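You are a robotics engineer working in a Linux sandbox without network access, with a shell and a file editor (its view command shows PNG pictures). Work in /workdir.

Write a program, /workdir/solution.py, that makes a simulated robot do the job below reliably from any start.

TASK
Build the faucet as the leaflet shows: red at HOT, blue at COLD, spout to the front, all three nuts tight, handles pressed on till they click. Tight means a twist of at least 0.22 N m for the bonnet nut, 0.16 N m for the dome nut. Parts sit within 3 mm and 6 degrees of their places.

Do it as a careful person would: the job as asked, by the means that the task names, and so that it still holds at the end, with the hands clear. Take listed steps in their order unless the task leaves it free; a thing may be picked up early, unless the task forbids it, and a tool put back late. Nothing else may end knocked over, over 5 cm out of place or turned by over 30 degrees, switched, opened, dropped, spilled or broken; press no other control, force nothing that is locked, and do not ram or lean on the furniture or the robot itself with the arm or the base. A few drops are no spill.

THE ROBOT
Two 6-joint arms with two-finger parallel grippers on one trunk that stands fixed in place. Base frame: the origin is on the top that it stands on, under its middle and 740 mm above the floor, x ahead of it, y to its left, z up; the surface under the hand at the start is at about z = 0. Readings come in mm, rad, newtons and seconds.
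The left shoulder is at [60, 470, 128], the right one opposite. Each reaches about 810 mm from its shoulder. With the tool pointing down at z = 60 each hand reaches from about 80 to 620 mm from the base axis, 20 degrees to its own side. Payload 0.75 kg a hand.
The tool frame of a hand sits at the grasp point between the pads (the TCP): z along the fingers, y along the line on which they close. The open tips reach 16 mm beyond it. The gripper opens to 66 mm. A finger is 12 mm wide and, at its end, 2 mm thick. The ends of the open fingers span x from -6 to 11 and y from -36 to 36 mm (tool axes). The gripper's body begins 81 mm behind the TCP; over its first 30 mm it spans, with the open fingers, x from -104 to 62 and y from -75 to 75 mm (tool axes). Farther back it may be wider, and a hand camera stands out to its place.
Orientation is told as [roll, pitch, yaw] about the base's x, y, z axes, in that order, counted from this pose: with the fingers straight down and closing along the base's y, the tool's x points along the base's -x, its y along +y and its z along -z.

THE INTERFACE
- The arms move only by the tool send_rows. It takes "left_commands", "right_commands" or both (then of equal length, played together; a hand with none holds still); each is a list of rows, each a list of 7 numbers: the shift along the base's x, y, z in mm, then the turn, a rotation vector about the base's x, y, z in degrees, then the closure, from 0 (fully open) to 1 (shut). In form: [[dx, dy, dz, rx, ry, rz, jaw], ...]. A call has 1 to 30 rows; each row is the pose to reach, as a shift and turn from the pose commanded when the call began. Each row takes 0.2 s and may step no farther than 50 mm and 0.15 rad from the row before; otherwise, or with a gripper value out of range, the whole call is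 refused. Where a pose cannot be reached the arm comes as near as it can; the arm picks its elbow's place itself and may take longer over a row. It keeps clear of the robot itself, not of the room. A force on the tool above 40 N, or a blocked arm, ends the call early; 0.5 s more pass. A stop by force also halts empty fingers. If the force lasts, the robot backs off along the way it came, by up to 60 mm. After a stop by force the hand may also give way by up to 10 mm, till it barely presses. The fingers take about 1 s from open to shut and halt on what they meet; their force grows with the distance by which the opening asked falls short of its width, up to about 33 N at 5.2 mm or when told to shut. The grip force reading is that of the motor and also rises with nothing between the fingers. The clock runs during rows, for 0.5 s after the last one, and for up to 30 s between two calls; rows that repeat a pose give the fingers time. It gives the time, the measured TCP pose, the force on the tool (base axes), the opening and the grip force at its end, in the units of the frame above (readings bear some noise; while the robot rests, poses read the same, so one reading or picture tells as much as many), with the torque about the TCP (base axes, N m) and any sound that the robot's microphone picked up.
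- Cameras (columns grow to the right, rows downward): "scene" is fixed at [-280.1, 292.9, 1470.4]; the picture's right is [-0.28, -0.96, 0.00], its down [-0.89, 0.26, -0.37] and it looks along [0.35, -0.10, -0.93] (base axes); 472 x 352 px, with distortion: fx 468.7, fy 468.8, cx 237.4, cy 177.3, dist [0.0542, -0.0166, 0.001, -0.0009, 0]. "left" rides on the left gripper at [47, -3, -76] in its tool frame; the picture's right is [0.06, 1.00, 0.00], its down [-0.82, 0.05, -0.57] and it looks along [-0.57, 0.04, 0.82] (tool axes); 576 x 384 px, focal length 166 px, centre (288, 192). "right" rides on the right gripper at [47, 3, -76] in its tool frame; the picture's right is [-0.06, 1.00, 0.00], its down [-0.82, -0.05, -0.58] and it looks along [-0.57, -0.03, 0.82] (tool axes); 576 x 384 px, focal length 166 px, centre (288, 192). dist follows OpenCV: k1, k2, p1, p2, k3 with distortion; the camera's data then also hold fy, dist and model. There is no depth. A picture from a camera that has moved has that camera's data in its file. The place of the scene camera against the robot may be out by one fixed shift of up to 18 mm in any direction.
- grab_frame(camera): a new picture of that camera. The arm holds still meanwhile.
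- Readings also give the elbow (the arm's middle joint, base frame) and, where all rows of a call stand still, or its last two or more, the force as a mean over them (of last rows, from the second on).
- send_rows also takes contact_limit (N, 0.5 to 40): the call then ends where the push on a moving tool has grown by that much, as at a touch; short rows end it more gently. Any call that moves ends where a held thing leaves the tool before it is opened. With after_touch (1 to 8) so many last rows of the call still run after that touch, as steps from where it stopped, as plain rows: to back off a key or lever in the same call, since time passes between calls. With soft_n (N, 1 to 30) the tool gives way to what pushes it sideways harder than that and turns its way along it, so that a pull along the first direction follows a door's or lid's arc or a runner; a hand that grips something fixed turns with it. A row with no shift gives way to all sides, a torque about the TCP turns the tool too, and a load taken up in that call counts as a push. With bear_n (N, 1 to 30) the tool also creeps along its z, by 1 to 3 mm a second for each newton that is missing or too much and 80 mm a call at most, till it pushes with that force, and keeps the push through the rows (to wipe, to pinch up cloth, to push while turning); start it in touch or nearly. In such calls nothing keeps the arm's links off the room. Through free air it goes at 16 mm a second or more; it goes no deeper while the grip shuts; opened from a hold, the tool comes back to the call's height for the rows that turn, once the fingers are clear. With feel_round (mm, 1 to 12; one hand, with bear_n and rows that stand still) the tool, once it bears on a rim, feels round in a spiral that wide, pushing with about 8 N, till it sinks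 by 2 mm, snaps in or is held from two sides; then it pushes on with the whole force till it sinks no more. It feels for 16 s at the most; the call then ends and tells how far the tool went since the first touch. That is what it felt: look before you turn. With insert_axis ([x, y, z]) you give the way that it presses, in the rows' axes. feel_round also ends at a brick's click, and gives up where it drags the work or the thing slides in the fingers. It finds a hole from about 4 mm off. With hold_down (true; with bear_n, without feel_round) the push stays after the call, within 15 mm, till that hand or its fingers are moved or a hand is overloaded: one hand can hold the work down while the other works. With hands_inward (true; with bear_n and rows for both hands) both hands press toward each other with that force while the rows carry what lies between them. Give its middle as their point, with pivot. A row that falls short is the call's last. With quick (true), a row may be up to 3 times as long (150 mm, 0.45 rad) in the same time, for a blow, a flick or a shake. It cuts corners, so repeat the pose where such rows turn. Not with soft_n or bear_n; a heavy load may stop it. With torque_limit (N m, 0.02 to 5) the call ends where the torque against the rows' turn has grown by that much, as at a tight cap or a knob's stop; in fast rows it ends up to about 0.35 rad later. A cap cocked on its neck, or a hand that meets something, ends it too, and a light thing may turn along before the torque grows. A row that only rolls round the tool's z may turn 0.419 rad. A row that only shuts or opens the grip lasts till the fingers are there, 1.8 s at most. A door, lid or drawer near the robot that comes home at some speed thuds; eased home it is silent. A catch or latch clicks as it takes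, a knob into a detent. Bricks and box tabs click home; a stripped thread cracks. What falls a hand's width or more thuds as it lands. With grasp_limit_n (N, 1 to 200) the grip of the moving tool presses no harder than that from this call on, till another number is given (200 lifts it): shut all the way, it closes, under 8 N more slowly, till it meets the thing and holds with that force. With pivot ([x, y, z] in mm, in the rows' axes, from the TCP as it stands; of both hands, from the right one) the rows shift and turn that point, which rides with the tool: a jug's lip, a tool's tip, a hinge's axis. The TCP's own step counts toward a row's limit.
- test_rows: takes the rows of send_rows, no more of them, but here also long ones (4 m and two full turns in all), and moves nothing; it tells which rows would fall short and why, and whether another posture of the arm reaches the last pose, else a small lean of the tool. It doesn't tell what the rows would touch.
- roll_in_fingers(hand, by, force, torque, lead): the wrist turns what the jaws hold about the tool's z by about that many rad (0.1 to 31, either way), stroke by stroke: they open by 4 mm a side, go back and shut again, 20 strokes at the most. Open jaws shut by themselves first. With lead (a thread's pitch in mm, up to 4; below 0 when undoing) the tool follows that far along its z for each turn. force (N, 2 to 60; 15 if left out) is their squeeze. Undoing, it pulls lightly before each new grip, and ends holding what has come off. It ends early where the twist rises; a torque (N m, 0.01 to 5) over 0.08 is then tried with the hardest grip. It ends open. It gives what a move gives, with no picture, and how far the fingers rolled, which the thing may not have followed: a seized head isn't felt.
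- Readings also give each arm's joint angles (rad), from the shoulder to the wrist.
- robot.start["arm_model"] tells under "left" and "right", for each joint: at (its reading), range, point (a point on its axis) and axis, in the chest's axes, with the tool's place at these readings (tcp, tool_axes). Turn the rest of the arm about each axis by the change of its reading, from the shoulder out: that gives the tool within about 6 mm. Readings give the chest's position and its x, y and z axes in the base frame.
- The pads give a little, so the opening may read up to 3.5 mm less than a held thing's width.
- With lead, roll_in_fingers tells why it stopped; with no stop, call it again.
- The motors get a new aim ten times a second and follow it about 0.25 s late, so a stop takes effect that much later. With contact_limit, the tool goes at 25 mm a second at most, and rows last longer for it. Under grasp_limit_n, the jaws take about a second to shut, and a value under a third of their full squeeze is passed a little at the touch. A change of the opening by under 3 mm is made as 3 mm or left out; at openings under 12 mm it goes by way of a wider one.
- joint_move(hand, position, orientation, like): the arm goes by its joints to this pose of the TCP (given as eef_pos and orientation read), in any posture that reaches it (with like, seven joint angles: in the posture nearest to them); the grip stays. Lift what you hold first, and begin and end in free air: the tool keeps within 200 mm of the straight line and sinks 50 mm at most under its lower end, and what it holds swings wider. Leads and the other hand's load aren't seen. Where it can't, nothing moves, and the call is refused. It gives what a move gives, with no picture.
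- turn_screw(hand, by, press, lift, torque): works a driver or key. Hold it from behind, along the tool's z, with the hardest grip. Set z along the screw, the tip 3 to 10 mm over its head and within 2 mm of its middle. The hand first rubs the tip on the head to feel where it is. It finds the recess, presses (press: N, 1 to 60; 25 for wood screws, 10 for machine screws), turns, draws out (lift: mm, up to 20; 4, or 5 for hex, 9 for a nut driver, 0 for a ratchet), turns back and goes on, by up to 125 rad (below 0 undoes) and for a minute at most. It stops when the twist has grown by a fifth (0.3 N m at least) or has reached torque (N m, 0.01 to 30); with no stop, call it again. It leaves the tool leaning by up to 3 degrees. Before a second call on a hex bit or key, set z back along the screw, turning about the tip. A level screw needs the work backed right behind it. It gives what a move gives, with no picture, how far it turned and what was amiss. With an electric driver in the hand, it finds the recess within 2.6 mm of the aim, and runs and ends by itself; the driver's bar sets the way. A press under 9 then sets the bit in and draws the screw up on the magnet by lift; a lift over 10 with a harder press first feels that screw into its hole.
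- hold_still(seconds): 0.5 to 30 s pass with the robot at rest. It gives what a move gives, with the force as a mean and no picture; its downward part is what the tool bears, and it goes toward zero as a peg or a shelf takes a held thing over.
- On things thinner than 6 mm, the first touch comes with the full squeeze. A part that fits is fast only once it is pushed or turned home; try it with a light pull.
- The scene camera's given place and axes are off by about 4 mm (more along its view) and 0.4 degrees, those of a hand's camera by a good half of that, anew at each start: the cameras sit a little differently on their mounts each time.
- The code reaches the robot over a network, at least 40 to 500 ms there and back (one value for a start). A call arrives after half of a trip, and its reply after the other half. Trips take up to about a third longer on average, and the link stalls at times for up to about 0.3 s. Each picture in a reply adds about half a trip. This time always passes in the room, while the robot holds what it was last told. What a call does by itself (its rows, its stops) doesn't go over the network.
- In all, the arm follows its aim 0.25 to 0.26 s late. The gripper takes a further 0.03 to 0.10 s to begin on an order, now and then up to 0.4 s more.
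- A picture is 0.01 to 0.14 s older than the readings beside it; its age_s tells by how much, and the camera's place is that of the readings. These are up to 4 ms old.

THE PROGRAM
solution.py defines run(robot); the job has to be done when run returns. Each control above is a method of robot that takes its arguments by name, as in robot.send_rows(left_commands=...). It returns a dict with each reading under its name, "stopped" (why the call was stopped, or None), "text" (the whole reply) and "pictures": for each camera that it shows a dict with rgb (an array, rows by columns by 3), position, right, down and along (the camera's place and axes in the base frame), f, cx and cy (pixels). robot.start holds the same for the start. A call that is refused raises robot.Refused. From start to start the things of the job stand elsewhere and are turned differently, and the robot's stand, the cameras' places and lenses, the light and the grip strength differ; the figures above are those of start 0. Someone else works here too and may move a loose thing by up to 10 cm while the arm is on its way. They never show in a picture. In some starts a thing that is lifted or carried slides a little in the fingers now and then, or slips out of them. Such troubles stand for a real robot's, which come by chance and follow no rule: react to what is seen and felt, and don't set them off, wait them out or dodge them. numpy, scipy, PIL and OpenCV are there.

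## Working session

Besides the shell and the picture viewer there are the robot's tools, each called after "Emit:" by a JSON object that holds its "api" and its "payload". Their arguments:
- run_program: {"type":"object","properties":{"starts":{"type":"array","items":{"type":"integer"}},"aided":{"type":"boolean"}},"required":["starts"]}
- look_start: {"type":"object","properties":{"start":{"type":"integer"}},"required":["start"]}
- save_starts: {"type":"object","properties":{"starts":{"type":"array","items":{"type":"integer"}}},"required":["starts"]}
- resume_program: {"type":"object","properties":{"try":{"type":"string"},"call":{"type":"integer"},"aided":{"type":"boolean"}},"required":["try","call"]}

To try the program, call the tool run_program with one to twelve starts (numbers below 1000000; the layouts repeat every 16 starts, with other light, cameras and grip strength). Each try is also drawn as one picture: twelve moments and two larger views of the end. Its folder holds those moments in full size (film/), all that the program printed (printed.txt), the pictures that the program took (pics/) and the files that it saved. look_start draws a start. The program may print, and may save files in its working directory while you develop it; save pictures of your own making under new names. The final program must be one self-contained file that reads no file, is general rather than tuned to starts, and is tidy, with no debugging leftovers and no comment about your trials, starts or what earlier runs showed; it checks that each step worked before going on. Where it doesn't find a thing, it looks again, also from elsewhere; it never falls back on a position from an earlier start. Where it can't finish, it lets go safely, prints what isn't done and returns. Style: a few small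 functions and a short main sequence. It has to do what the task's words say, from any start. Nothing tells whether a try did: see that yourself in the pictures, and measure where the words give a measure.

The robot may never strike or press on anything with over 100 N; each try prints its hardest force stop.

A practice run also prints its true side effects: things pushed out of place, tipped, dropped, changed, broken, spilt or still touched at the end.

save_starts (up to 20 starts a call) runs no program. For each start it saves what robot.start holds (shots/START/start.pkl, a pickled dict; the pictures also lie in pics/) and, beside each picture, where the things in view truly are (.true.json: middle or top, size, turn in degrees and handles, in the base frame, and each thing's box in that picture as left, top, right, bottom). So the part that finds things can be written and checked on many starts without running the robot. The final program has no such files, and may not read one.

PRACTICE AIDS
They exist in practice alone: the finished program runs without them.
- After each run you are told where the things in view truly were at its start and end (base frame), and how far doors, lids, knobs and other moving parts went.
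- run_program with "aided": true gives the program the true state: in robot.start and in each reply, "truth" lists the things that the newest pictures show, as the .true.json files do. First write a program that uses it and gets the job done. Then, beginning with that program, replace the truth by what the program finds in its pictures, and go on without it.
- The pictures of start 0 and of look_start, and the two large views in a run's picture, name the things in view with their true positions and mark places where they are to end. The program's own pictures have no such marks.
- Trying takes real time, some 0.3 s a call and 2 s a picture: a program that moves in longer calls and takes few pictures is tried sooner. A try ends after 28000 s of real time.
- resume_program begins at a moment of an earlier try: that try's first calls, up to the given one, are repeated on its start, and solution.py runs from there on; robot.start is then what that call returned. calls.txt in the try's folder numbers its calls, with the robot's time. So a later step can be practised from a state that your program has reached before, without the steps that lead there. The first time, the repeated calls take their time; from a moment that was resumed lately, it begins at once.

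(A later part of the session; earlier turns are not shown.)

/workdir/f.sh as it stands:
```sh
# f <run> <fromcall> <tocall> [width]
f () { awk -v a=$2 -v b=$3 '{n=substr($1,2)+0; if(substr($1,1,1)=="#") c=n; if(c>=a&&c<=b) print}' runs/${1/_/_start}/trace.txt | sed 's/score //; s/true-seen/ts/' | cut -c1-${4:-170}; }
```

Emit:
{"api": "run_program", "payload": {"starts": [56,48,64,79,66,68,70,73,74,78,71,75], "aided": true}}

```text
start 56: the program ran to its end; ended at 1383 s after 668 calls; force stops 0; side effects: none; picture: runs/023_start56/film.png
truly, at the start (base frame, mm): faucet base middle [373.0, 169.0, 63.0], turned -91.0 degrees; hot cartridge middle [472.0, 110.0, 24.0], turned -71.0 degrees; bell cover middle [219.0, 49.0, 14.0], turned 135.0 degrees; cold cartridge middle [476.0, 222.0, 24.0], turned 76.0 degrees; bell cover middle [635.0, -152.0, 14.0], turned -39.0 degrees; bearing ring middle [239.0, 439.0, 22.0], turned -96.0 degrees; swivel spout middle [345.0, 504.0, 57.0], turned -96.0 degrees; bonnet nut middle [295.0, -39.0, 8.0], turned -116.0 degrees; hot handle middle [330.0, -170.0, 13.0], turned -96.0 degrees; bonnet nut middle [171.0, -144.0, 8.0], turned -84.0 degrees; cold handle middle [381.0, -69.0, 13.0], turned -39.0 degrees; dome nut middle [471.0, -93.0, 11.0], turned -81.0 degrees; faucet parts board middle [332.0, 465.0, 25.0], turned -96.0 degrees; cutlery cup middle [249.0, -282.0, 50.0], turned -89.0 degrees; cutlery cup middle [389.0, -282.0, 50.0], turned -93.0 degrees; faucet leaflet middle [618.0, 176.0, 133.0], turned -90.0 degrees
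truly, at the end (base frame, mm): faucet base middle [369.0, 170.0, 63.0], turned -91.0 degrees; bell cover middle [371.0, 272.0, 74.0], turned -166.0 degrees; bell cover middle [366.0, 68.0, 74.0], turned -39.0 degrees; bearing ring middle [370.0, 170.0, 68.0], turned 96.0 degrees; swivel spout middle [277.0, 173.0, 113.0], turned -92.0 degrees; hot handle middle [371.0, 271.0, 105.0], turned 179.0 degrees; cold handle middle [367.0, 68.0, 105.0], turned 89.0 degrees; dome nut middle [369.0, 170.0, 125.0], turned 39.0 degrees; small-parts cup middle [389.0, -380.0, 50.0], turned -92.0 degrees; cutlery cup middle [249.0, -380.0, 50.0], turned -88.0 degrees; faucet parts board middle [330.0, 466.0, 25.0], turned -96.0 degrees; mesh lid middle [409.0, -473.0, 13.0], turned -87.0 degrees; cutlery cup middle [389.0, -282.0, 50.0], turned -93.0 degrees; cutlery cup middle [249.0, -282.0, 50.0], turned -89.0 degrees; slotted lid middle [409.0, -563.0, 13.0], turned -88.0 degrees; carrier frame middle [259.0, -600.0, 18.0], turned -90.0 degrees
The faucet is built.

start 48: the program ran to its end; ended at 1788 s after 805 calls; force stops 0; side effects: none; picture: runs/023_start48/film.png
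truly, at the start (base frame, mm): faucet base middle [120.0, 200.0, 63.0], turned 90.0 degrees; hot cartridge middle [197.0, 444.0, 24.0], turned 103.0 degrees; bell cover middle [280.0, 123.0, 14.0], turned 150.0 degrees; cold cartridge middle [267.0, 229.0, 24.0], turned -117.0 degrees; bell cover middle [363.0, 165.0, 14.0], turned -69.0 degrees; bearing ring middle [230.0, 490.0, 22.0], turned -102.0 degrees; swivel spout middle [338.0, 621.0, 16.0], turned -175.0 degrees; bonnet nut middle [144.0, -8.0, 8.0], turned -96.0 degrees; hot handle middle [449.0, -138.0, 13.0], turned -71.0 degrees; bonnet nut middle [337.0, -152.0, 8.0], turned -121.0 degrees; cold handle middle [355.0, -31.0, 13.0], turned -9.0 degrees; dome nut middle [534.0, -36.0, 11.0], turned -76.0 degrees; slotted lid middle [409.0, -513.0, 13.0], turned -88.0 degrees; mesh lid middle [409.0, -423.0, 13.0], turned -87.0 degrees; small-parts cup middle [389.0, -330.0, 50.0], turned -92.0 degrees; carrier frame middle [259.0, -550.0, 18.0], turned -90.0 degrees
truly, at the end (base frame, mm): faucet base middle [117.0, 206.0, 63.0], turned 90.0 degrees; bell cover middle [117.0, 308.0, 74.0], turned 60.0 degrees; bell cover middle [117.0, 106.0, 74.0], turned 141.0 degrees; bearing ring middle [116.0, 206.0, 68.0], turned -70.0 degrees; swivel spout middle [208.0, 206.0, 113.0], turned 90.0 degrees; hot handle middle [117.0, 105.0, 105.0], turned 89.0 degrees; cold handle middle [117.0, 308.0, 105.0], turned -89.0 degrees; dome nut middle [117.0, 206.0, 125.0], turned 130.0 degrees; small-parts cup middle [389.0, -330.0, 50.0], turned -92.0 degrees; mesh lid middle [409.0, -423.0, 13.0], turned -87.0 degrees; cutlery cup middle [249.0, -330.0, 50.0], turned -88.0 degrees; faucet parts board middle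 [325.0, 505.0, 25.0], turned -102.0 degrees; slotted lid middle [409.0, -513.0, 13.0], turned -88.0 degrees; carrier frame middle [259.0, -550.0, 18.0], turned -90.0 degrees; cutlery cup middle [389.0, -232.0, 50.0], turned -93.0 degrees; cutlery cup middle [249.0, -232.0, 50.0], turned -89.0 degrees
Mishap with the spout: the base is no longer where it was
Mishap with the spout: the base is no longer where it was
Mishap with the dome nut: it is no longer where it was
The faucet is built.

start 64: the program ran to its end; ended at 1490 s after 715 calls; force stops 0; side effects: none; picture: runs/023_start64/film.png
truly, at the start (base frame, mm): faucet base middle [120.0, 200.0, 63.0], turned 90.0 degrees; hot cartridge middle [197.0, 444.0, 24.0], turned 103.0 degrees; bell cover middle [280.0, 123.0, 14.0], turned 150.0 degrees; cold cartridge middle [267.0, 229.0, 24.0], turned -117.0 degrees; bell cover middle [363.0, 165.0, 14.0], turned -69.0 degrees; bearing ring middle [230.0, 490.0, 22.0], turned -102.0 degrees; swivel spout middle [338.0, 621.0, 16.0], turned -175.0 degrees; bonnet nut middle [144.0, -8.0, 8.0], turned -96.0 degrees; hot handle middle [449.0, -138.0, 13.0], turned -71.0 degrees; bonnet nut middle [337.0, -152.0, 8.0], turned -121.0 degrees; cold handle middle [355.0, -31.0, 13.0], turned -9.0 degrees; dome nut middle [534.0, -36.0, 11.0], turned -76.0 degrees; slotted lid middle [409.0, -513.0, 13.0], turned -88.0 degrees; mesh lid middle [409.0, -423.0, 13.0], turned -87.0 degrees; small-parts cup middle [389.0, -330.0, 50.0], turned -92.0 degrees; carrier frame middle [259.0, -550.0, 18.0], turned -90.0 degrees
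truly, at the end (base frame, mm): faucet base middle [118.0, 204.0, 63.0], turned 90.0 degrees; bell cover middle [117.0, 305.0, 74.0], turned 59.0 degrees; bell cover middle [119.0, 102.0, 74.0], turned 143.0 degrees; bearing ring middle [118.0, 204.0, 68.0], turned -74.0 degrees; swivel spout middle [210.0, 207.0, 113.0], turned 92.0 degrees; hot handle middle [119.0, 102.0, 105.0], turned 91.0 degrees; cold handle middle [118.0, 306.0, 105.0], turned -90.0 degrees; dome nut middle [118.0, 204.0, 125.0], turned -168.0 degrees; small-parts cup middle [389.0, -330.0, 50.0], turned -92.0 degrees; faucet parts board middle [338.0, 469.0, 25.0], turned -94.0 degrees; mesh lid middle [409.0, -423.0, 13.0], turned -87.0 degrees; cutlery cup middle [249.0, -330.0, 50.0], turned -88.0 degrees; slotted lid middle [409.0, -513.0, 13.0], turned -88.0 degrees; carrier frame middle [259.0, -550.0, 18.0], turned -90.0 degrees; cutlery cup middle [389.0, -232.0, 50.0], turned -93.0 degrees; cutlery cup middle [249.0, -232.0, 50.0], turned -89.0 degrees
The faucet is built.

start 79: the program ran to its end; ended at 1271 s after 665 calls; force stops 0; side effects: none; picture: runs/023_start79/film.png
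truly, at the start (base frame, mm): faucet base middle [222.0, 56.0, 63.0], turned -179.0 degrees; hot cartridge middle [348.0, 210.0, 24.0], turned 17.0 degrees; bell cover middle [431.0, 147.0, 14.0], turned -153.0 degrees; cold cartridge middle [210.0, 485.0, 36.0], turned -12.0 degrees; bell cover middle [79.0, -88.0, 14.0], turned -142.0 degrees; bearing ring middle [254.0, 390.0, 22.0], turned -90.0 degrees; swivel spout middle [326.0, 580.0, 16.0], turned -161.0 degrees; bonnet nut middle [237.0, -48.0, 8.0], turned 165.0 degrees; hot handle middle [458.0, -185.0, 13.0], turned -75.0 degrees; bonnet nut middle [243.0, -196.0, 8.0], turned -97.0 degrees; cold handle middle [370.0, -66.0, 13.0], turned -45.0 degrees; dome nut middle [550.0, -135.0, 11.0], turned -61.0 degrees; small-parts cup middle [389.0, -380.0, 50.0], turned -92.0 degrees; mesh lid middle [409.0, -473.0, 13.0], turned -87.0 degrees; slotted lid middle [409.0, -563.0, 13.0], turned -88.0 degrees; cutlery cup middle [249.0, -380.0, 50.0], turned -88.0 degrees
truly, at the end (base frame, mm): faucet base middle [221.0, 52.0, 63.0], turned -176.0 degrees; bell cover middle [323.0, 59.0, 74.0], turned -165.0 degrees; cold cartridge middle [120.0, 45.0, 84.0], turned -23.0 degrees; bell cover middle [120.0, 45.0, 74.0], turned -139.0 degrees; bearing ring middle [221.0, 52.0, 68.0], turned -39.0 degrees; swivel spout middle [215.0, 144.0, 113.0], turned -176.0 degrees; hot handle middle [323.0, 59.0, 105.0], turned 3.0 degrees; cold handle middle [120.0, 45.0, 105.0], turned -86.0 degrees; dome nut middle [221.0, 52.0, 125.0], turned -15.0 degrees; small-parts cup middle [389.0, -380.0, 50.0], turned -92.0 degrees; cutlery cup middle [249.0, -380.0, 50.0], turned -88.0 degrees; faucet parts board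 middle [344.0, 425.0, 25.0], turned -90.0 degrees; mesh lid middle [409.0, -473.0, 13.0], turned -87.0 degrees; cutlery cup middle [389.0, -282.0, 50.0], turned -93.0 degrees; cutlery cup middle [249.0, -282.0, 50.0], turned -89.0 degrees; slotted lid middle [409.0, -563.0, 13.0], turned -88.0 degrees
The faucet is built.

start 66: the program ran to its end; ended at 1350 s after 672 calls; force stops 0; side effects: none; picture: runs/023_start66/film.png
truly, at the start (base frame, mm): faucet base middle [113.0, 257.0, 63.0], turned 5.0 degrees; hot cartridge middle [204.0, 410.0, 36.0], turned 32.0 degrees; bell cover middle [270.0, 87.0, 14.0], turned 142.0 degrees; cold cartridge middle [481.0, 107.0, 24.0], turned 55.0 degrees; bell cover middle [171.0, 122.0, 14.0], turned 149.0 degrees; bearing ring middle [253.0, 403.0, 22.0], turned -96.0 degrees; swivel spout middle [339.0, 366.0, 39.0], turned 8.0 degrees; bonnet nut middle [338.0, -38.0, 8.0], turned 94.0 degrees; hot handle middle [451.0, -159.0, 13.0], turned -70.0 degrees; bonnet nut middle [136.0, -145.0, 8.0], turned 35.0 degrees; cold handle middle [428.0, -22.0, 13.0], turned -55.0 degrees; dome nut middle [543.0, -69.0, 11.0], turned -81.0 degrees; small-parts cup middle [389.0, -380.0, 50.0], turned -92.0 degrees; mesh lid middle [409.0, -473.0, 13.0], turned -87.0 degrees; slotted lid middle [409.0, -563.0, 13.0], turned -88.0 degrees; cutlery cup middle [249.0, -380.0, 50.0], turned -88.0 degrees
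truly, at the end (base frame, mm): faucet base middle [113.0, 266.0, 63.0], turned 4.0 degrees; bell cover middle [215.0, 273.0, 74.0], turned 0.0 degrees; bell cover middle [11.0, 260.0, 74.0], turned -11.0 degrees; bearing ring middle [113.0, 267.0, 68.0], turned 12.0 degrees; swivel spout middle [120.0, 175.0, 113.0], turned 4.0 degrees; hot handle middle [12.0, 259.0, 105.0], turned 96.0 degrees; cold handle middle [215.0, 274.0, 105.0], turned 94.0 degrees; dome nut middle [113.0, 266.0, 125.0], turned -118.0 degrees; small-parts cup middle [389.0, -380.0, 50.0], turned -92.0 degrees; cutlery cup middle [249.0, -380.0, 50.0], turned -88.0 degrees; faucet parts board middle [346.0, 430.0, 25.0], turned -96.0 degrees; mesh lid middle [409.0, -473.0, 13.0], turned -87.0 degrees; cutlery cup middle [389.0, -282.0, 50.0], turned -93.0 degrees; cutlery cup middle [249.0, -282.0, 50.0], turned -89.0 degrees; slotted lid middle [409.0, -563.0, 13.0], turned -88.0 degrees; carrier frame middle [259.0, -600.0, 18.0], turned -90.0 degrees
The faucet is built.

start 68: the program ran to its end; ended at 1575 s after 702 calls; force stops 0; side effects: none; picture: runs/023_start68/film.png
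truly, at the start (base frame, mm): faucet base middle [330.0, 147.0, 63.0], turned -96.0 degrees; hot cartridge middle [170.0, 150.0, 24.0], turned -38.0 degrees; bell cover middle [457.0, 190.0, 14.0], turned -5.0 degrees; cold cartridge middle [338.0, 313.0, 9.0], turned -109.0 degrees; bell cover middle [190.0, 13.0, 14.0], turned -44.0 degrees; bearing ring middle [273.0, 372.0, 22.0], turned -75.0 degrees; swivel spout middle [350.0, 470.0, 57.0], turned -75.0 degrees; bonnet nut middle [319.0, -42.0, 8.0], turned -94.0 degrees; hot handle middle [294.0, -157.0, 13.0], turned -76.0 degrees; bonnet nut middle [196.0, -77.0, 8.0], turned -60.0 degrees; cold handle middle [455.0, -56.0, 13.0], turned -111.0 degrees; dome nut middle [488.0, -141.0, 11.0], turned -117.0 degrees; small-parts cup middle [389.0, -380.0, 50.0], turned -92.0 degrees; mesh lid middle [409.0, -473.0, 13.0], turned -87.0 degrees; slotted lid middle [409.0, -563.0, 13.0], turned -88.0 degrees; cutlery cup middle [249.0, -380.0, 50.0], turned -88.0 degrees
truly, at the end (base frame, mm): faucet base middle [321.0, 150.0, 63.0], turned -96.0 degrees; bell cover middle [332.0, 251.0, 74.0], turned -70.0 degrees; bell cover middle [309.0, 49.0, 74.0], turned 41.0 degrees; bearing ring middle [322.0, 150.0, 68.0], turned -95.0 degrees; swivel spout middle [230.0, 160.0, 113.0], turned -96.0 degrees; hot handle middle [333.0, 252.0, 105.0], turned -96.0 degrees; cold handle middle [310.0, 49.0, 105.0], turned -96.0 degrees; dome nut middle [321.0, 150.0, 125.0], turned -135.0 degrees; small-parts cup middle [389.0, -380.0, 50.0], turned -92.0 degrees; cutlery cup middle [249.0, -380.0, 50.0], turned -88.0 degrees; faucet parts board middle [351.0, 429.0, 25.0], turned -75.0 degrees; mesh lid middle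 [409.0, -473.0, 13.0], turned -87.0 degrees; cutlery cup middle [389.0, -282.0, 50.0], turned -93.0 degrees; cutlery cup middle [249.0, -282.0, 50.0], turned -89.0 degrees; slotted lid middle [409.0, -563.0, 13.0], turned -88.0 degrees; carrier frame middle [259.0, -600.0, 18.0], turned -90.0 degrees
The faucet is built.

start 70: the program ran to its end; ended at 1598 s after 823 calls; force stops 0; side effects: none; picture: runs/023_start70/film.png
truly, at the start (base frame, mm): faucet base middle [396.0, 167.0, 63.0], turned 75.0 degrees; hot cartridge middle [461.0, 406.0, 36.0], turned -142.0 degrees; bell cover middle [210.0, 148.0, 14.0], turned -140.0 degrees; cold cartridge middle [176.0, 330.0, 24.0], turned 126.0 degrees; bell cover middle [113.0, 46.0, 14.0], turned -121.0 degrees; bearing ring middle [255.0, 443.0, 22.0], turned -99.0 degrees; swivel spout middle [364.0, 502.0, 57.0], turned -99.0 degrees; bonnet nut middle [233.0, 47.0, 8.0], turned -86.0 degrees; hot handle middle [469.0, -187.0, 13.0], turned -48.0 degrees; bonnet nut middle [199.0, -175.0, 8.0], turned -66.0 degrees; cold handle middle [311.0, -94.0, 13.0], turned 176.0 degrees; dome nut middle [522.0, -94.0, 11.0], turned -127.0 degrees; small-parts cup middle [389.0, -380.0, 50.0], turned -92.0 degrees; mesh lid middle [409.0, -473.0, 13.0], turned -87.0 degrees; slotted lid middle [409.0, -563.0, 13.0], turned -88.0 degrees; cutlery cup middle [249.0, -380.0, 50.0], turned -88.0 degrees
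truly, at the end (base frame, mm): faucet base middle [374.0, 182.0, 63.0], turned 78.0 degrees; bell cover middle [354.0, 83.0, 74.0], turned 135.0 degrees; bell cover middle [395.0, 280.0, 74.0], turned 62.0 degrees; bearing ring middle [373.0, 182.0, 68.0], turned -52.0 degrees; swivel spout middle [464.0, 165.0, 113.0], turned 79.0 degrees; hot handle middle [353.0, 82.0, 105.0], turned 77.0 degrees; cold handle middle [395.0, 281.0, 105.0], turned 169.0 degrees; dome nut middle [374.0, 182.0, 125.0], turned 127.0 degrees; small-parts cup middle [389.0, -380.0, 50.0], turned -92.0 degrees; cutlery cup middle [249.0, -380.0, 50.0], turned -88.0 degrees; faucet parts board middle [349.0, 464.0, 25.0], turned -99.0 degrees; mesh lid middle [409.0, -473.0, 13.0], turned -87.0 degrees; cutlery cup middle [389.0, -282.0, 50.0], turned -93.0 degrees; cutlery cup middle [249.0, -282.0, 50.0], turned -89.0 degrees; slotted lid middle [409.0, -563.0, 13.0], turned -88.0 degrees; carrier frame middle [259.0, -600.0, 18.0], turned -90.0 degrees
Mishap with the bonnet nut: it is no longer where it was
The faucet is built.

start 73: the program ran to its end; ended at 1025 s after 468 calls; force stops 0; side effects: none; picture: runs/023_start73/film.png
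truly, at the start (base frame, mm): faucet base middle [396.0, 156.0, 63.0], turned -90.0 degrees; hot cartridge middle [170.0, 259.0, 24.0], turned -16.0 degrees; bell cover middle [248.0, 126.0, 14.0], turned 74.0 degrees; cold cartridge middle [306.0, 300.0, 9.0], turned -53.0 degrees; bell cover middle [138.0, 87.0, 14.0], turned 77.0 degrees; bearing ring middle [247.0, 386.0, 22.0], turned -88.0 degrees; swivel spout middle [344.0, 464.0, 57.0], turned -88.0 degrees; bonnet nut middle [285.0, 39.0, 8.0], turned -173.0 degrees; hot handle middle [418.0, -160.0, 13.0], turned -84.0 degrees; bonnet nut middle [224.0, -112.0, 8.0], turned 22.0 degrees; cold handle middle [335.0, -90.0, 13.0], turned -12.0 degrees; dome nut middle [588.0, -73.0, 11.0], turned -105.0 degrees; small-parts cup middle [389.0, -380.0, 50.0], turned -92.0 degrees; mesh lid middle [409.0, -473.0, 13.0], turned -87.0 degrees; slotted lid middle [409.0, -563.0, 13.0], turned -88.0 degrees; cutlery cup middle [249.0, -380.0, 50.0], turned -88.0 degrees
truly, at the end (base frame, mm): faucet base middle [392.0, 156.0, 63.0], turned -90.0 degrees; hot cartridge middle [392.0, 257.0, 84.0], turned -62.0 degrees; bell cover middle [392.0, 258.0, 74.0], turned 179.0 degrees; cold cartridge middle [391.0, 54.0, 84.0], turned 180.0 degrees; bell cover middle [392.0, 55.0, 74.0], turned 151.0 degrees; bearing ring middle [247.0, 386.0, 22.0], turned -88.0 degrees; swivel spout middle [344.0, 464.0, 57.0], turned -88.0 degrees; hot handle middle [418.0, -160.0, 13.0], turned -84.0 degrees; cold handle middle [335.0, -90.0, 13.0], turned -12.0 degrees; dome nut middle [588.0, -73.0, 11.0], turned -105.0 degrees; small-parts cup middle [389.0, -380.0, 50.0], turned -92.0 degrees; cutlery cup middle [249.0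, -380.0, 50.0], turned -88.0 degrees; faucet parts board middle [336.0, 424.0, 25.0], turned -88.0 degrees; mesh lid middle [409.0, -473.0, 13.0], turned -87.0 degrees; cutlery cup middle [389.0, -282.0, 50.0], turned -93.0 degrees; cutlery cup middle [249.0, -282.0, 50.0], turned -89.0 degrees
Mishap with the bearing ring: it is no longer where it was
Stopped: the bearing ring is nowhere to be seen. Not done: bearing ring, spout, dome nut, hot handle, cold handle.

start 74: the program ran to its end; ended at 1895 s after 733 calls; force stops 0; side effects: none; picture: runs/023_start74/film.png
truly, at the start (base frame, mm): faucet base middle [219.0, 152.0, 63.0], turned 175.0 degrees; hot cartridge middle [419.0, 295.0, 24.0], turned -171.0 degrees; bell cover middle [283.0, -84.0, 14.0], turned -75.0 degrees; cold cartridge middle [499.0, 59.0, 24.0], turned -115.0 degrees; bell cover middle [582.0, -118.0, 14.0], turned -102.0 degrees; bearing ring middle [266.0, 423.0, 22.0], turned -86.0 degrees; swivel spout middle [360.0, 504.0, 57.0], turned -86.0 degrees; bonnet nut middle [194.0, -73.0, 8.0], turned 103.0 degrees; hot handle middle [300.0, -187.0, 13.0], turned -93.0 degrees; bonnet nut middle [128.0, -70.0, 8.0], turned -82.0 degrees; cold handle middle [385.0, -64.0, 13.0], turned -30.0 degrees; dome nut middle [465.0, -107.0, 11.0], turned -92.0 degrees; small-parts cup middle [389.0, -380.0, 50.0], turned -92.0 degrees; mesh lid middle [409.0, -473.0, 13.0], turned -87.0 degrees; slotted lid middle [409.0, -563.0, 13.0], turned -88.0 degrees; cutlery cup middle [249.0, -380.0, 50.0], turned -88.0 degrees
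truly, at the end (base frame, mm): faucet base middle [218.0, 155.0, 63.0], turned 175.0 degrees; hot cartridge middle [319.0, 146.0, 84.0], turned 139.0 degrees; bell cover middle [320.0, 146.0, 74.0], turned 162.0 degrees; cold cartridge middle [116.0, 163.0, 84.0], turned -61.0 degrees; bell cover middle [116.0, 162.0, 74.0], turned -63.0 degrees; bearing ring middle [218.0, 155.0, 68.0], turned -1.0 degrees; swivel spout middle [256.0, 235.0, 47.0], turned 88.0 degrees; hot handle middle [300.0, -187.0, 13.0], turned -93.0 degrees; cold handle middle [385.0, -64.0, 13.0], turned -30.0 degrees; dome nut middle [465.0, -107.0, 11.0], turned -92.0 degrees; small-parts cup middle [389.0, -380.0, 50.0], turned -92.0 degrees; cutlery cup middle [249.0, -380.0, 50.0], turned -88.0 degrees; faucet parts board middle [353.0, 464.0, 25.0], turned -86.0 degrees; mesh lid middle [409.0, -473.0, 13.0], turned -87.0 degrees; cutlery cup middle [389.0, -282.0, 50.0], turned -93.0 degrees; cutlery cup middle [249.0, -282.0, 50.0], turned -89.0 degrees
Mishap with the spout: left hand out of reach, approached as far as the arm can
Mishap with the spout: the base is no longer where it was
Mishap with the spout: it is no longer where it was
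Mishap with the spout: the arm's way is blocked
Mishap with the spout: the arm's way is blocked
Stopped: the spout is nowhere to be seen. Not done: spout, dome nut, hot handle, cold handle.

start 78: the program ran to its end; ended at 1649 s after 781 calls; force stops 0; side effects: none; picture: runs/023_start78/film.png
truly, at the start (base frame, mm): faucet base middle [274.0, 179.0, 63.0], turned 97.0 degrees; hot cartridge middle [403.0, 135.0, 24.0], turned 82.0 degrees; bell cover middle [503.0, -188.0, 14.0], turned 121.0 degrees; cold cartridge middle [491.0, 420.0, 16.0], turned -82.0 degrees; bell cover middle [406.0, 53.0, 14.0], turned -23.0 degrees; bearing ring middle [236.0, 405.0, 22.0], turned -86.0 degrees; swivel spout middle [330.0, 486.0, 57.0], turned -86.0 degrees; bonnet nut middle [233.0, -94.0, 8.0], turned -68.0 degrees; hot handle middle [360.0, -178.0, 13.0], turned -74.0 degrees; bonnet nut middle [220.0, -206.0, 8.0], turned 40.0 degrees; cold handle middle [362.0, -61.0, 13.0], turned -9.0 degrees; dome nut middle [501.0, -77.0, 11.0], turned -88.0 degrees; small-parts cup middle [389.0, -380.0, 50.0], turned -92.0 degrees; mesh lid middle [409.0, -473.0, 13.0], turned -87.0 degrees; slotted lid middle [409.0, -563.0, 13.0], turned -88.0 degrees; cutlery cup middle [249.0, -380.0, 50.0], turned -88.0 degrees
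truly, at the end (base frame, mm): faucet base middle [269.0, 180.0, 63.0], turned 96.0 degrees; bell cover middle [258.0, 282.0, 74.0], turned 8.0 degrees; bell cover middle [278.0, 80.0, 74.0], turned -151.0 degrees; bearing ring middle [268.0, 180.0, 68.0], turned -126.0 degrees; swivel spout middle [360.0, 188.0, 113.0], turned 95.0 degrees; hot handle middle [279.0, 80.0, 105.0], turned -85.0 degrees; cold handle middle [259.0, 282.0, 105.0], turned -84.0 degrees; dome nut middle [269.0, 180.0, 125.0], turned -70.0 degrees; small-parts cup middle [389.0, -380.0, 50.0], turned -92.0 degrees; cutlery cup middle [249.0, -380.0, 50.0], turned -88.0 degrees; faucet parts board middle [323.0, 445.0, 25.0], turned -86.0 degrees; mesh lid middle [409.0, -473.0, 13.0], turned -87.0 degrees; cutlery cup middle [389.0, -282.0, 50.0], turned -93.0 degrees; cutlery cup middle [252.0, -285.0, 50.0], turned -89.0 degrees; slotted lid middle [409.0, -563.0, 13.0], turned -88.0 degrees; carrier frame middle [259.0, -600.0, 18.0], turned -90.0 degrees
Mishap with the cold cartridge: the fingers do not hold it
Mishap with the hot handle: it is no longer where it was
The faucet is built.

start 71: the program ran to its end; ended at 1358 s after 671 calls; force stops 0; side effects: none; picture: runs/023_start71/film.png
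truly, at the start (base frame, mm): faucet base middle [340.0, 119.0, 63.0], turned 96.0 degrees; hot cartridge middle [343.0, 510.0, 24.0], turned 21.0 degrees; bell cover middle [463.0, 8.0, 14.0], turned -2.0 degrees; cold cartridge middle [420.0, 353.0, 36.0], turned -153.0 degrees; bell cover middle [220.0, 45.0, 14.0], turned -107.0 degrees; bearing ring middle [226.0, 366.0, 22.0], turned -91.0 degrees; swivel spout middle [327.0, 439.0, 57.0], turned -91.0 degrees; bonnet nut middle [151.0, -8.0, 8.0], turned -99.0 degrees; hot handle middle [349.0, -213.0, 13.0], turned -104.0 degrees; bonnet nut middle [160.0, -86.0, 8.0], turned 32.0 degrees; cold handle middle [433.0, -144.0, 13.0], turned 0.0 degrees; dome nut middle [514.0, -186.0, 11.0], turned -94.0 degrees; small-parts cup middle [389.0, -430.0, 50.0], turned -92.0 degrees; mesh lid middle [409.0, -523.0, 13.0], turned -87.0 degrees; cutlery cup middle [389.0, -332.0, 50.0], turned -93.0 degrees; cutlery cup middle [249.0, -430.0, 50.0], turned -88.0 degrees
truly, at the end (base frame, mm): faucet base middle [325.0, 125.0, 63.0], turned 95.0 degrees; bell cover middle [315.0, 227.0, 74.0], turned -41.0 degrees; bell cover middle [334.0, 24.0, 74.0], turned 139.0 degrees; bearing ring middle [324.0, 125.0, 68.0], turned -128.0 degrees; swivel spout middle [416.0, 133.0, 113.0], turned 95.0 degrees; hot handle middle [333.0, 24.0, 105.0], turned 5.0 degrees; cold handle middle [316.0, 226.0, 105.0], turned -175.0 degrees; dome nut middle [325.0, 125.0, 125.0], turned -118.0 degrees; small-parts cup middle [389.0, -430.0, 50.0], turned -92.0 degrees; cutlery cup middle [249.0, -430.0, 50.0], turned -88.0 degrees; cutlery cup middle [389.0, -332.0, 50.0], turned -93.0 degrees; faucet parts board middle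 [317.0, 399.0, 25.0], turned -91.0 degrees; cutlery cup middle [249.0, -332.0, 50.0], turned -89.0 degrees; mesh lid middle [409.0, -523.0, 13.0], turned -87.0 degrees; slotted lid middle [409.0, -613.0, 13.0], turned -88.0 degrees; carrier frame middle [259.0, -650.0, 18.0], turned -90.0 degrees
Mishap with the dome nut: it is no longer where it was
The faucet is built.

start 75: the program ran to its end; ended at 1316 s after 681 calls; force stops 0; side effects: none; picture: runs/023_start75/film.png
truly, at the start (base frame, mm): faucet base middle [382.0, 212.0, 63.0], turned -91.0 degrees; hot cartridge middle [470.0, 190.0, 24.0], turned -101.0 degrees; bell cover middle [254.0, 55.0, 14.0], turned 88.0 degrees; cold cartridge middle [216.0, 297.0, 24.0], turned -44.0 degrees; bell cover middle [145.0, 239.0, 14.0], turned 90.0 degrees; bearing ring middle [243.0, 449.0, 22.0], turned -98.0 degrees; swivel spout middle [352.0, 510.0, 57.0], turned -98.0 degrees; bonnet nut middle [138.0, 42.0, 8.0], turned -115.0 degrees; hot handle middle [351.0, -130.0, 13.0], turned -79.0 degrees; bonnet nut middle [185.0, -90.0, 8.0], turned -77.0 degrees; cold handle middle [393.0, -21.0, 13.0], turned -26.0 degrees; dome nut middle [477.0, -101.0, 11.0], turned -82.0 degrees; slotted lid middle [409.0, -513.0, 13.0], turned -88.0 degrees; mesh lid middle [409.0, -423.0, 13.0], turned -87.0 degrees; small-parts cup middle [389.0, -330.0, 50.0], turned -92.0 degrees; carrier frame middle [259.0, -550.0, 18.0], turned -90.0 degrees
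truly, at the end (base frame, mm): faucet base middle [379.0, 212.0, 63.0], turned -91.0 degrees; bell cover middle [377.0, 110.0, 74.0], turned -34.0 degrees; bell cover middle [382.0, 314.0, 74.0], turned 58.0 degrees; bearing ring middle [380.0, 212.0, 68.0], turned 155.0 degrees; swivel spout middle [288.0, 214.0, 113.0], turned -92.0 degrees; hot handle middle [381.0, 314.0, 105.0], turned 179.0 degrees; cold handle middle [377.0, 110.0, 105.0], turned 90.0 degrees; dome nut middle [379.0, 212.0, 125.0], turned 166.0 degrees; small-parts cup middle [389.0, -330.0, 50.0], turned -92.0 degrees; mesh lid middle [409.0, -423.0, 13.0], turned -87.0 degrees; faucet parts board middle [337.0, 472.0, 25.0], turned -98.0 degrees; cutlery cup middle [249.0, -330.0, 50.0], turned -88.0 degrees; slotted lid middle [409.0, -513.0, 13.0], turned -88.0 degrees; cutlery cup middle [389.0, -232.0, 50.0], turned -93.0 degrees; carrier frame middle [259.0, -550.0, 18.0], turned -90.0 degrees; cutlery cup middle [249.0, -232.0, 50.0], turned -89.0 degrees
The faucet is built.
```

```bash
cd /workdir && . ./f.sh; grep -n "survey\|mishap\|peak" runs/023_start73/trace.txt | cut -c1-420; f 023_73 375 470 200; echo; grep -n "move: spout" runs/023_start74/trace.txt
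```

```text
2:#40 survey: base [388.8 155.4   0. ] [('spout', 0.44), ('hot handle', 0.69), ('cold handle', 0.76), ('hot cartridge', 0.43), ('cold cartridge', 0.46), ('bonnet nut', 0.77), ('bonnet nut', 0.73), ('bell cover', 0.8), ('bell cover', 0.57), ('dome nut', 0.73)]
202:#392 mishap: bearing ring it is no longer where it was
218:peak MB 334 cpu 205
#375 found: spout [430.6 465.3  11.7] tilt 0 0.70/0.66 ts [4.2 0.4 1.1] foot 12 tilt 0 yaw -88
#375 found: hot handle [ 410.3 -161.4   -0. ] tilt 0 0.81/0.86 ts [7.7 1.4 0. ] foot 0 tilt 0 yaw -84
#375 found: cold handle [327.3 -91.5  -0.1] tilt 0 0.83/0.92 ts [7.7 1.5 0.1] foot 0 tilt 0 yaw -12
#375 found: bearing ring none [([247.0, 386.0, 22.0], 0)]
#375 found: dome nut [578.3 -75.7  -0.1] tilt 0 0.83/0.88 ts [9.7 2.7 0.2] foot 0 tilt 0 yaw -105
#380 found: bearing ring none [([247.0, 386.0, 22.0], 0)]
#382 found: bearing ring none [([247.0, 386.0, 22.0], 0)]
#388 found: bearing ring [ 219.3 -274.6    0. ] tilt 0 0.58/1.00 ts [ 27.7 660.6  20. ] foot 20 tilt 0 yaw -88

#388 move: bearing ring right cost 39.2 at [ 217.1 -266.4   17.5] to [384.9 155.5  66.1] tilts 45 45 cpu 171
#391 loose: bearing ring [ 215.5 -272.1   -0.2] tilt 0 yaw 0.0 0.37/0.97 ts [ 31.5 658.1  20.2] foot 20 tilt 0 yaw -88
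#392 mishap: bearing ring it is no longer where it was
#396 found: bearing ring none [([247.0, 386.0, 22.0], 0)]
#399 found: bearing ring none [([247.0, 386.0, 22.0], 0)]
#439 found: spout [430.7 465.4  11.7] tilt 0 0.70/0.67 ts [4.1 0.4 1.1] foot 12 tilt 0 yaw -88
#439 found: hot handle [ 410.3 -161.4   -0. ] tilt 0 0.81/0.85 ts [7.7 1.4 0. ] foot 0 tilt 0 yaw -84
#439 found: cold handle [327.3 -91.3  -0.2] tilt 0 0.84/0.92 ts [7.7 1.3 0.2] foot 0 tilt 0 yaw -12
#439 found: bearing ring none [([247.0, 386.0, 22.0], 0)]
#439 found: dome nut [578.2 -75.7  -0.1] tilt 0 0.82/0.88 ts [9.9 2.7 0.2] foot 0 tilt 0 yaw -105
#444 found: bearing ring none [([247.0, 386.0, 22.0], 0)]
#446 found: bearing ring none [([247.0, 386.0, 22.0], 0)]
#452 found: bearing ring none [([247.0, 386.0, 22.0], 0)]
#454 found: bearing ring none [([247.0, 386.0, 22.0], 0)]
#459 found: bearing ring none [([247.0, 386.0, 22.0], 0)]
#461 found: bearing ring none [([247.0, 386.0, 22.0], 0)]
#465 found: bearing ring none [([247.0, 386.0, 22.0], 0)]
#467 found: bearing ring none [([247.0, 386.0, 22.0], 0)]
peak MB 334 cpu 205

222:#376 move: spout left cost 5.3 at [381.5 505.5  53.9] to [220.2 154.   69.8] tilts 0 0 cpu 103
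268:#472 move: spout left cost 9.0 at [230.1  14.8  42.1] to [220.  153.9  70. ] tilts 0 0 cpu 164
296:#522 move: spout right cost 4.0 at [239.3   0.4  34. ] to [168.3  -6.5  -0. ] tilts 0 0 cpu 235
```

```bash
cd /workdir && . ./f.sh; n=$(grep "move: spout" runs/023_start74/trace.txt | head -1 | cut -d' ' -f1 | tr -d '#'); f 023_74 $n 740 190; tail -qn1 runs/023*/trace.txt | tr '\n' ';'
```

```text
#376 base: base [220.2 154.   -0.2] tilt 0 yaw 175.4 0.75/0.90 ts [ -2.2   1.  -19.3] foot 0 tilt 0 yaw 175
#376 inspect: bearing ring [220.4 154.   65.8] tilt 0 yaw 85.4 0.79/0.92 ts [-2.4  1.   0.2] foot 66 tilt 0 yaw -1

#376 move: spout left cost 5.3 at [381.5 505.5  53.9] to [220.2 154.   69.8] tilts 0 0 cpu 103
#378 loose: spout [453.5 510.1  11.2] tilt 0 yaw -176.8 0.76/0.96 ts [-2.8 -0.9  1.6] foot 12 tilt 0 yaw -86
#380 loose: spout [454.5 510.   10.4] tilt 0 yaw -176.8 0.76/0.97 ts [-3.8 -0.9  2.4] foot 12 tilt 0 yaw -86
#383 shut: [382.3 504.7  52.6] miss [-0.4 -1.2  0.2] F [1.5 0.6 5.5] Tz -0.05 q6 0.06 gap 16.8
#385 held: spout [454.  511.4  60.1] tilt 1 yaw -176.0 0.79/0.99 hand [-72.6   0.5  41.4] ts [-4.  -0.4  1.4] foot 61 tilt 0 yaw -86
#387 base: base [219.8 153.    0.4] tilt 0 yaw 175.3 0.71/0.49 ts [ -1.8   2.  -19.9] foot 0 tilt 0 yaw 175
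#387 held: spout [220.8 153.1 140.3] tilt 1 yaw 84.7 0.79/0.86 hand [-71.8   1.1  40.8] ts [-2.2  2.4  0.5] foot 138 tilt 1 yaw 175
#387 offset: [ 1.   0.1 69.9]
#393 base: base [220.  153.1   0.4] tilt 0 yaw 175.3 0.75/0.66 ts [ -2.    1.9 -19.9] foot 0 tilt 0 yaw 175
#393 held: spout [219.9 152.4 119.5] tilt 1 yaw 85.8 0.81/0.87 hand [-72.1   1.2  40.6] ts [-2.8  1.7  1. ] foot 115 tilt 2 yaw 176
#393 offset: [-0.2 -0.8 49.2]
#394 lower: [226.8 224.6 156.5] miss [ 0.7 -0.6  0.9] F [ 0.4 -0.7  0.6] Tz 0.00 q6 0.70 gap 16.8
#395 lower: [226.5 224.7 153.6] miss [ 0.4 -0.4  1. ] F [ 1.6 -1.8  0.6] Tz 0.00 q6 0.70 gap 16.8
#396 lower: [226.5 224.8 151.8] miss [ 0.4 -0.4  2.2] F [0.5 1.2 1.4] Tz 0.00 q6 0.70 gap 16.8
#397 lower: [227.5 225.8 148.6] miss [1.4 0.6 2. ] F [-0.3  0.7  1.3] Tz -0.08 q6 0.71 gap 16.8
#398 lower: [227.9 227.8 143.7] miss [1.8 2.6 1.5] F [0.7 5.4 3. ] Tz -0.03 q6 0.71 gap 16.8
#399 lower: [228.2 229.2 139.3] miss [2.1 4.  1.5] F [-0.1  7.3  4. ] Tz -0.01 q6 0.71 gap 16.8
#400 lower: [228.1 230.3 134.6] miss [2.  5.2 1.1] F [0.6 6.9 3.8] Tz -0.09 q6 0.71 gap 16.8
#401 base: base [219.5 153.2   0.9] tilt 0 yaw 175.3 0.71/0.50 ts [ -1.5   1.8 -20.4] foot 0 tilt 0 yaw 175
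#401 held: spout [221.1 152.5 114.4] tilt 15 yaw 85.1 0.77/1.00 hand [-77.8  -0.   19.9] ts [-1.9  1.7 -0.8] foot 59 tilt 16 yaw 175
#401 offset: [ 1.6 -0.7 43.5]
#403 base: base [219.6 153.2   0.4] tilt 0 yaw 175.3 0.73/0.66 ts [ -1.6   1.8 -19.9] foot 0 tilt 0 yaw 175
#403 held: spout [218.7 146.9 142.1] tilt 16 yaw 85.2 0.79/0.99 hand [-78.4  -0.2  19.4] ts [-1.6  2.1 -0.1] foot 84 tilt 17 yaw 175
#403 offset: [-0.9 -6.2 71.6]
#407 base: base [219.3 153.4   0.4] tilt 0 yaw 175.4 0.63/0.36 ts [ -1.3   1.6 -19.9] foot 0 tilt 0 yaw 175
#407 held: spout [219.5 153.1 120.1] tilt 1 yaw 85.3 0.77/0.98 hand [-77.8  -0.4  19.1] ts [-2.2  1.8 -0.3] foot 115 tilt 2 yaw 175
#407 offset: [ 0.3 -0.3 49.7]
#408 lower: [225.8 222.9 154.4] miss [ 0.7 -0.1 -0.4] F [ 0.1 -1.   0.7] Tz 0.00 q6 0.55 gap 16.8
#409 lower: [225.8 222.7 153.4] miss [ 0.7 -0.3  1.6] F [ 0.8 -1.1  0.5] Tz 0.05 q6 0.55 gap 16.8
#410 lower: [225.9 222.8 150. ] miss [ 0.9 -0.1  1.2] F [0.1 0.6 0.7] Tz 0.06 q6 0.55 gap 16.8
#411 lower: [225.9 223.9 148. ] miss [0.9 1.  2.2] F [-0.2  1.7  2.9] Tz 0.02 q6 0.55 gap 16.8
#412 lower: [226.3 225.4 143.6] miss [1.3 2.5 2.1] F [-0.2  4.6  5.2] Tz 0.02 q6 0.55 gap 16.8
#413 lower: [226.3 226.9 139.5] miss [1.3 4.  2.5] F [-0.7  6.5  4.4] Tz -0.01 q6 0.54 gap 16.8
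#414 lower: [226.9 228.2 134.1] miss [1.8 5.2 1.4] F [-1.9  8.3  4.4] Tz -0.11 q6 0.55 gap 16.8
#415 base: base [220.9 153.2   1. ] tilt 0 yaw 175.5 0.37/0.32 ts [ -2.9   1.8 -20.5] foot 0 tilt 0 yaw 175
#417 held: spout [218.8 152.4 129. ] tilt 6 yaw 85.2 0.51/0.91 hand [-77.7  -0.8  18.6] ts [-2.6  0.1  3.1] foot 89 tilt 18 yaw 175
#419 held: spout [299.5 -52.9  71.4] tilt 21 yaw 137.5 0.61/0.86 hand [-74.7  -0.3  -6.9] ts [ 0.2 -2.5 12.2] foot 22 tilt 13 yaw -132
#420  !! left hand out of reach, approached as far as the arm can: row 3 (row 3: joint 5 at its end (1 is at the shoulder); short by 5.0 mm and 0.052 rad)
#420 mishap: spout left hand out of reach, approached as far as the arm can
#431 found: spout none [([215.0, 29.0, 30.0], 12)]
#433 found: spout none [([215.0, 29.0, 30.0], 12)]
#472 found: spout [286.  -30.6   0.1] tilt 0 0.67/0.82 ts [ -0.5   2.3 -14.3] foot -37 tilt 12 yaw -131
#472 found: hot handle [ 302.3 -188.    -0. ] tilt 0 0.83/0.86 ts [-2.3  1.   0. ] foot 0 tilt 0 yaw -93
#472 found: cold handle [386.9 -65.4   0. ] tilt 0 0.83/0.93 ts [-1.9  1.4 -0. ] foot 0 tilt 0 yaw -30
#472 found: dome nut [ 467.2 -108.6   -0. ] tilt 0 0.77/0.91 ts [-2.1  1.6  0.1] foot 0 tilt 0 yaw -92

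#472 move: spout left cost 9.0 at [230.1  14.8  42.1] to [220.  153.9  70. ] tilts 0 0 cpu 164
#475 loose: spout [286.5 -31.2   0.1] tilt 0 yaw 140.3 0.64/0.95 ts [ -1.5   2.2 -14.3] foot -37 tilt 12 yaw -131
#477 loose: spout [286.2 -31.1  -0.1] tilt 0 yaw 140.2 0.62/0.88 ts [ -1.4   1.9 -14.1] foot -37 tilt 12 yaw -131
#483 shut: [231.8  15.6  40.8] miss [ 0.9  0.6 -1.1] F [ 1.  -2.9  6.2] Tz 0.00 q6 -0.52 gap 16.8
#485 held: spout [288.  -34.   48.7] tilt 10 yaw 139.6 0.75/0.99 hand [-76.5  -1.2  35.7] ts [-1.3  0.  -2.1] foot 8 tilt 12 yaw -131
#487 base: base [220.  153.2   0.3] tilt 0 yaw 175.3 0.70/0.50 ts [ -2.    1.8 -19.8] foot 0 tilt 0 yaw 175
#487 held: spout [222.4 152.7 139.4] tilt 1 yaw 85.0 0.77/0.95 hand [-77.9  -0.6  35.8] ts [-2.3  1.5 -1.2] foot 132 tilt 2 yaw 175
#487 offset: [ 2.5 -0.4 69.1]
#491 base: base [219.8 153.4   0.2] tilt 0 yaw 175.4 0.72/0.54 ts [ -1.8   1.6 -19.7] foot 0 tilt 0 yaw 175
#491 held: spout [219.7 151.7 119.2] tilt 1 yaw 85.2 0.79/0.95 hand [-78.7  -0.9  35.7] ts [-2.7  1.3 -1.2] foot 112 tilt 2 yaw 175
#491 offset: [-0.  -1.7 49.1]
#495 base: base [219.5 153.3  -0.1] tilt 0 yaw 175.4 0.72/0.49 ts [ -1.5   1.7 -19.4] foot 0 tilt 0 yaw 175
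#495 held: spout [219.  152.8 119.7] tilt 0 yaw 85.2 0.77/0.95 hand [-78.9  -1.   35.4] ts [-1.8  1.4 -0.4] foot 114 tilt 2 yaw 175
#495 offset: [-0.5 -0.4 49.8]
#496 lower: [225.6 223.  166. ] miss [ 0.1 -0.1  0.4] F [0.  0.5 1.3] Tz 0.01 q6 0.56 gap 16.8
#497 lower: [225.8 222.7 163.2] miss [ 0.4 -0.4  0.6] F [-0.5 -0.5  1. ] Tz 0.05 q6 0.56 gap 16.8
#498 lower: [226.2 223.9 160. ] miss [0.8 0.8 0.4] F [-1.   1.3  2.1] Tz -0.01 q6 0.57 gap 16.8
#499 lower: [226.7 224.4 158.4] miss [1.3 1.3 1.8] F [-1.   2.7  2.3] Tz -0.03 q6 0.57 gap 16.6
#500 lower: [226.6 226.5 153.1] miss [1.2 3.4 0.8] F [-0.1  6.3  3.6] Tz -0.10 q6 0.57 gap 16.6
#501 lower: [226.7 226.1 147.5] miss [ 1.3  3.  -0.4] F [-1.6  5.9  1.4] Tz -0.07 q6 0.56 gap 16.3
#502 lower: [227.  226.3 144.7] miss [1.6 3.2 1.1] F [-1.4  7.1  1.8] Tz -0.05 q6 0.56 gap 16.3
#503 base: base [219.7 153.2  -0.1] tilt 0 yaw 175.4 0.46/0.37 ts [ -1.7   1.8 -19.4] foot 0 tilt 0 yaw 175
#504  !! stopped in row 4 (left hand): the held thing left the tool; the commanded pose is now the measured one
#505 held: spout [221.6 173.1  89.3] tilt 22 yaw 85.9 0.48/0.84 hand [-63.3  -0.9  60.9] ts [  29.8   -5.8 -117.1] foot -16 tilt 98 yaw 88
#507 held: spout [177.5  48.5  69. ] tilt 17 yaw -39.9 0.21/0.01 hand [-75.2  -1.5  39.5] ts [  2.1 250.6 -37.8] foot -16 tilt 98 yaw 88
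#513 set down: [237.6   2.5  50.7] miss [-0.6  1.   4.1] F [0.8 0.  2. ] Tz -0.02 q6 2.57 gap 0.0
#516 mishap: spout the base is no longer where it was

#522 move: spout right cost 4.0 at [239.3   0.4  34. ] to [168.3  -6.5  -0. ] tilts 0 0 cpu 235
#525 loose: spout [185.3  46.9  -0. ] tilt 0 yaw -35.8 0.17/0.03 ts [ -3.  241.3   2.9] foot -16 tilt 98 yaw 88
#526 mishap: spout it is no longer where it was
#530 found: spout none [([256.0, 235.0, 47.0], 98)]
#532 found: spout none [([256.0, 235.0, 47.0], 98)]
#572 found: spout none [([256.0, 235.0, 47.0], 98)]
#572 found: hot handle [ 302.3 -187.8   -0. ] tilt 0 0.82/0.86 ts [-2.3  0.8  0. ] foot 0 tilt 0 yaw -93
#572 found: cold handle [386.8 -65.4  -0. ] tilt 0 0.83/0.92 ts [-1.8  1.4  0. ] foot 0 tilt 0 yaw -30
#572 found: dome nut [ 467.1 -108.8   -0. ] tilt 0 0.77/0.91 ts [-2.1  1.8  0.2] foot 0 tilt 0 yaw -92
#577 found: spout none [([256.0, 235.0, 47.0], 98)]
#580 found: spout none [([256.0, 235.0, 47.0], 98)]
#585 found: spout none [([256.0, 235.0, 47.0], 98)]
#588 found: spout none [([256.0, 235.0, 47.0], 98)]
#592 found: spout none [([256.0, 235.0, 47.0], 98)]
#594 found: spout none [([256.0, 235.0, 47.0], 98)]
#599 found: spout none [([256.0, 235.0, 47.0], 98)]
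#599 mishap: spout the arm's way is blocked
#605 found: spout none [([256.0, 235.0, 47.0], 98)]
#608 found: spout none [([256.0, 235.0, 47.0], 98)]
#647 found: spout none [([256.0, 235.0, 47.0], 98)]
#647 found: hot handle [ 302.2 -187.6   -0. ] tilt 0 0.83/0.87 ts [-2.2  0.6  0. ] foot 0 tilt 0 yaw -93
#647 found: cold handle [386.8 -65.4   0. ] tilt 0 0.83/0.92 ts [-1.8  1.4 -0. ] foot 0 tilt 0 yaw -30
#647 found: dome nut [ 467.  -108.8   -0. ] tilt 0 0.77/0.90 ts [-2.   1.8  0.1] foot 0 tilt 0 yaw -92
#652 found: spout none [([256.0, 235.0, 47.0], 98)]
#654 found: spout none [([256.0, 235.0, 47.0], 98)]
#657 mishap: spout the arm's way is blocked
#663 found: spout none [([256.0, 235.0, 47.0], 98)]
#666 found: spout none [([256.0, 235.0, 47.0], 98)]
#705 found: spout none [([256.0, 235.0, 47.0], 98)]
#705 found: hot handle [ 302.4 -187.6    0. ] tilt 0 0.82/0.87 ts [-2.4  0.6 -0. ] foot 0 tilt 0 yaw -93
#705 found: cold handle [386.8 -65.4  -0. ] tilt 0 0.83/0.92 ts [-1.8  1.4  0. ] foot 0 tilt 0 yaw -30
#705 found: dome nut [ 466.7 -108.4   -0. ] tilt 0 0.77/0.91 ts [-1.7  1.4  0.1] foot 0 tilt 0 yaw -92
#710 found: spout none [([256.0, 235.0, 47.0], 98)]
#713 found: spout none [([256.0, 235.0, 47.0], 98)]
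#718 found: spout none [([256.0, 235.0, 47.0], 98)]
#720 found: spout none [([256.0, 235.0, 47.0], 98)]
#724 found: spout none [([256.0, 235.0, 47.0], 98)]
#726 found: spout none [([256.0, 235.0, 47.0], 98)]
#730 found: spout none [([256.0, 235.0, 47.0], 98)]
#732 found: spout none [([256.0, 235.0, 47.0], 98)]
peak MB 327 cpu 316
peak MB 273 cpu 243;peak MB 272 cpu 139;peak MB 276 cpu 163;peak MB 271 cpu 127;peak MB 272 cpu 209;peak MB 275 cpu 151;peak MB 273 cpu 142;peak MB 334 cpu 205;peak MB 327 cpu 316;peak MB 272 cpu 132;peak MB 276 cpu 279;peak MB 272 cpu 135;
```

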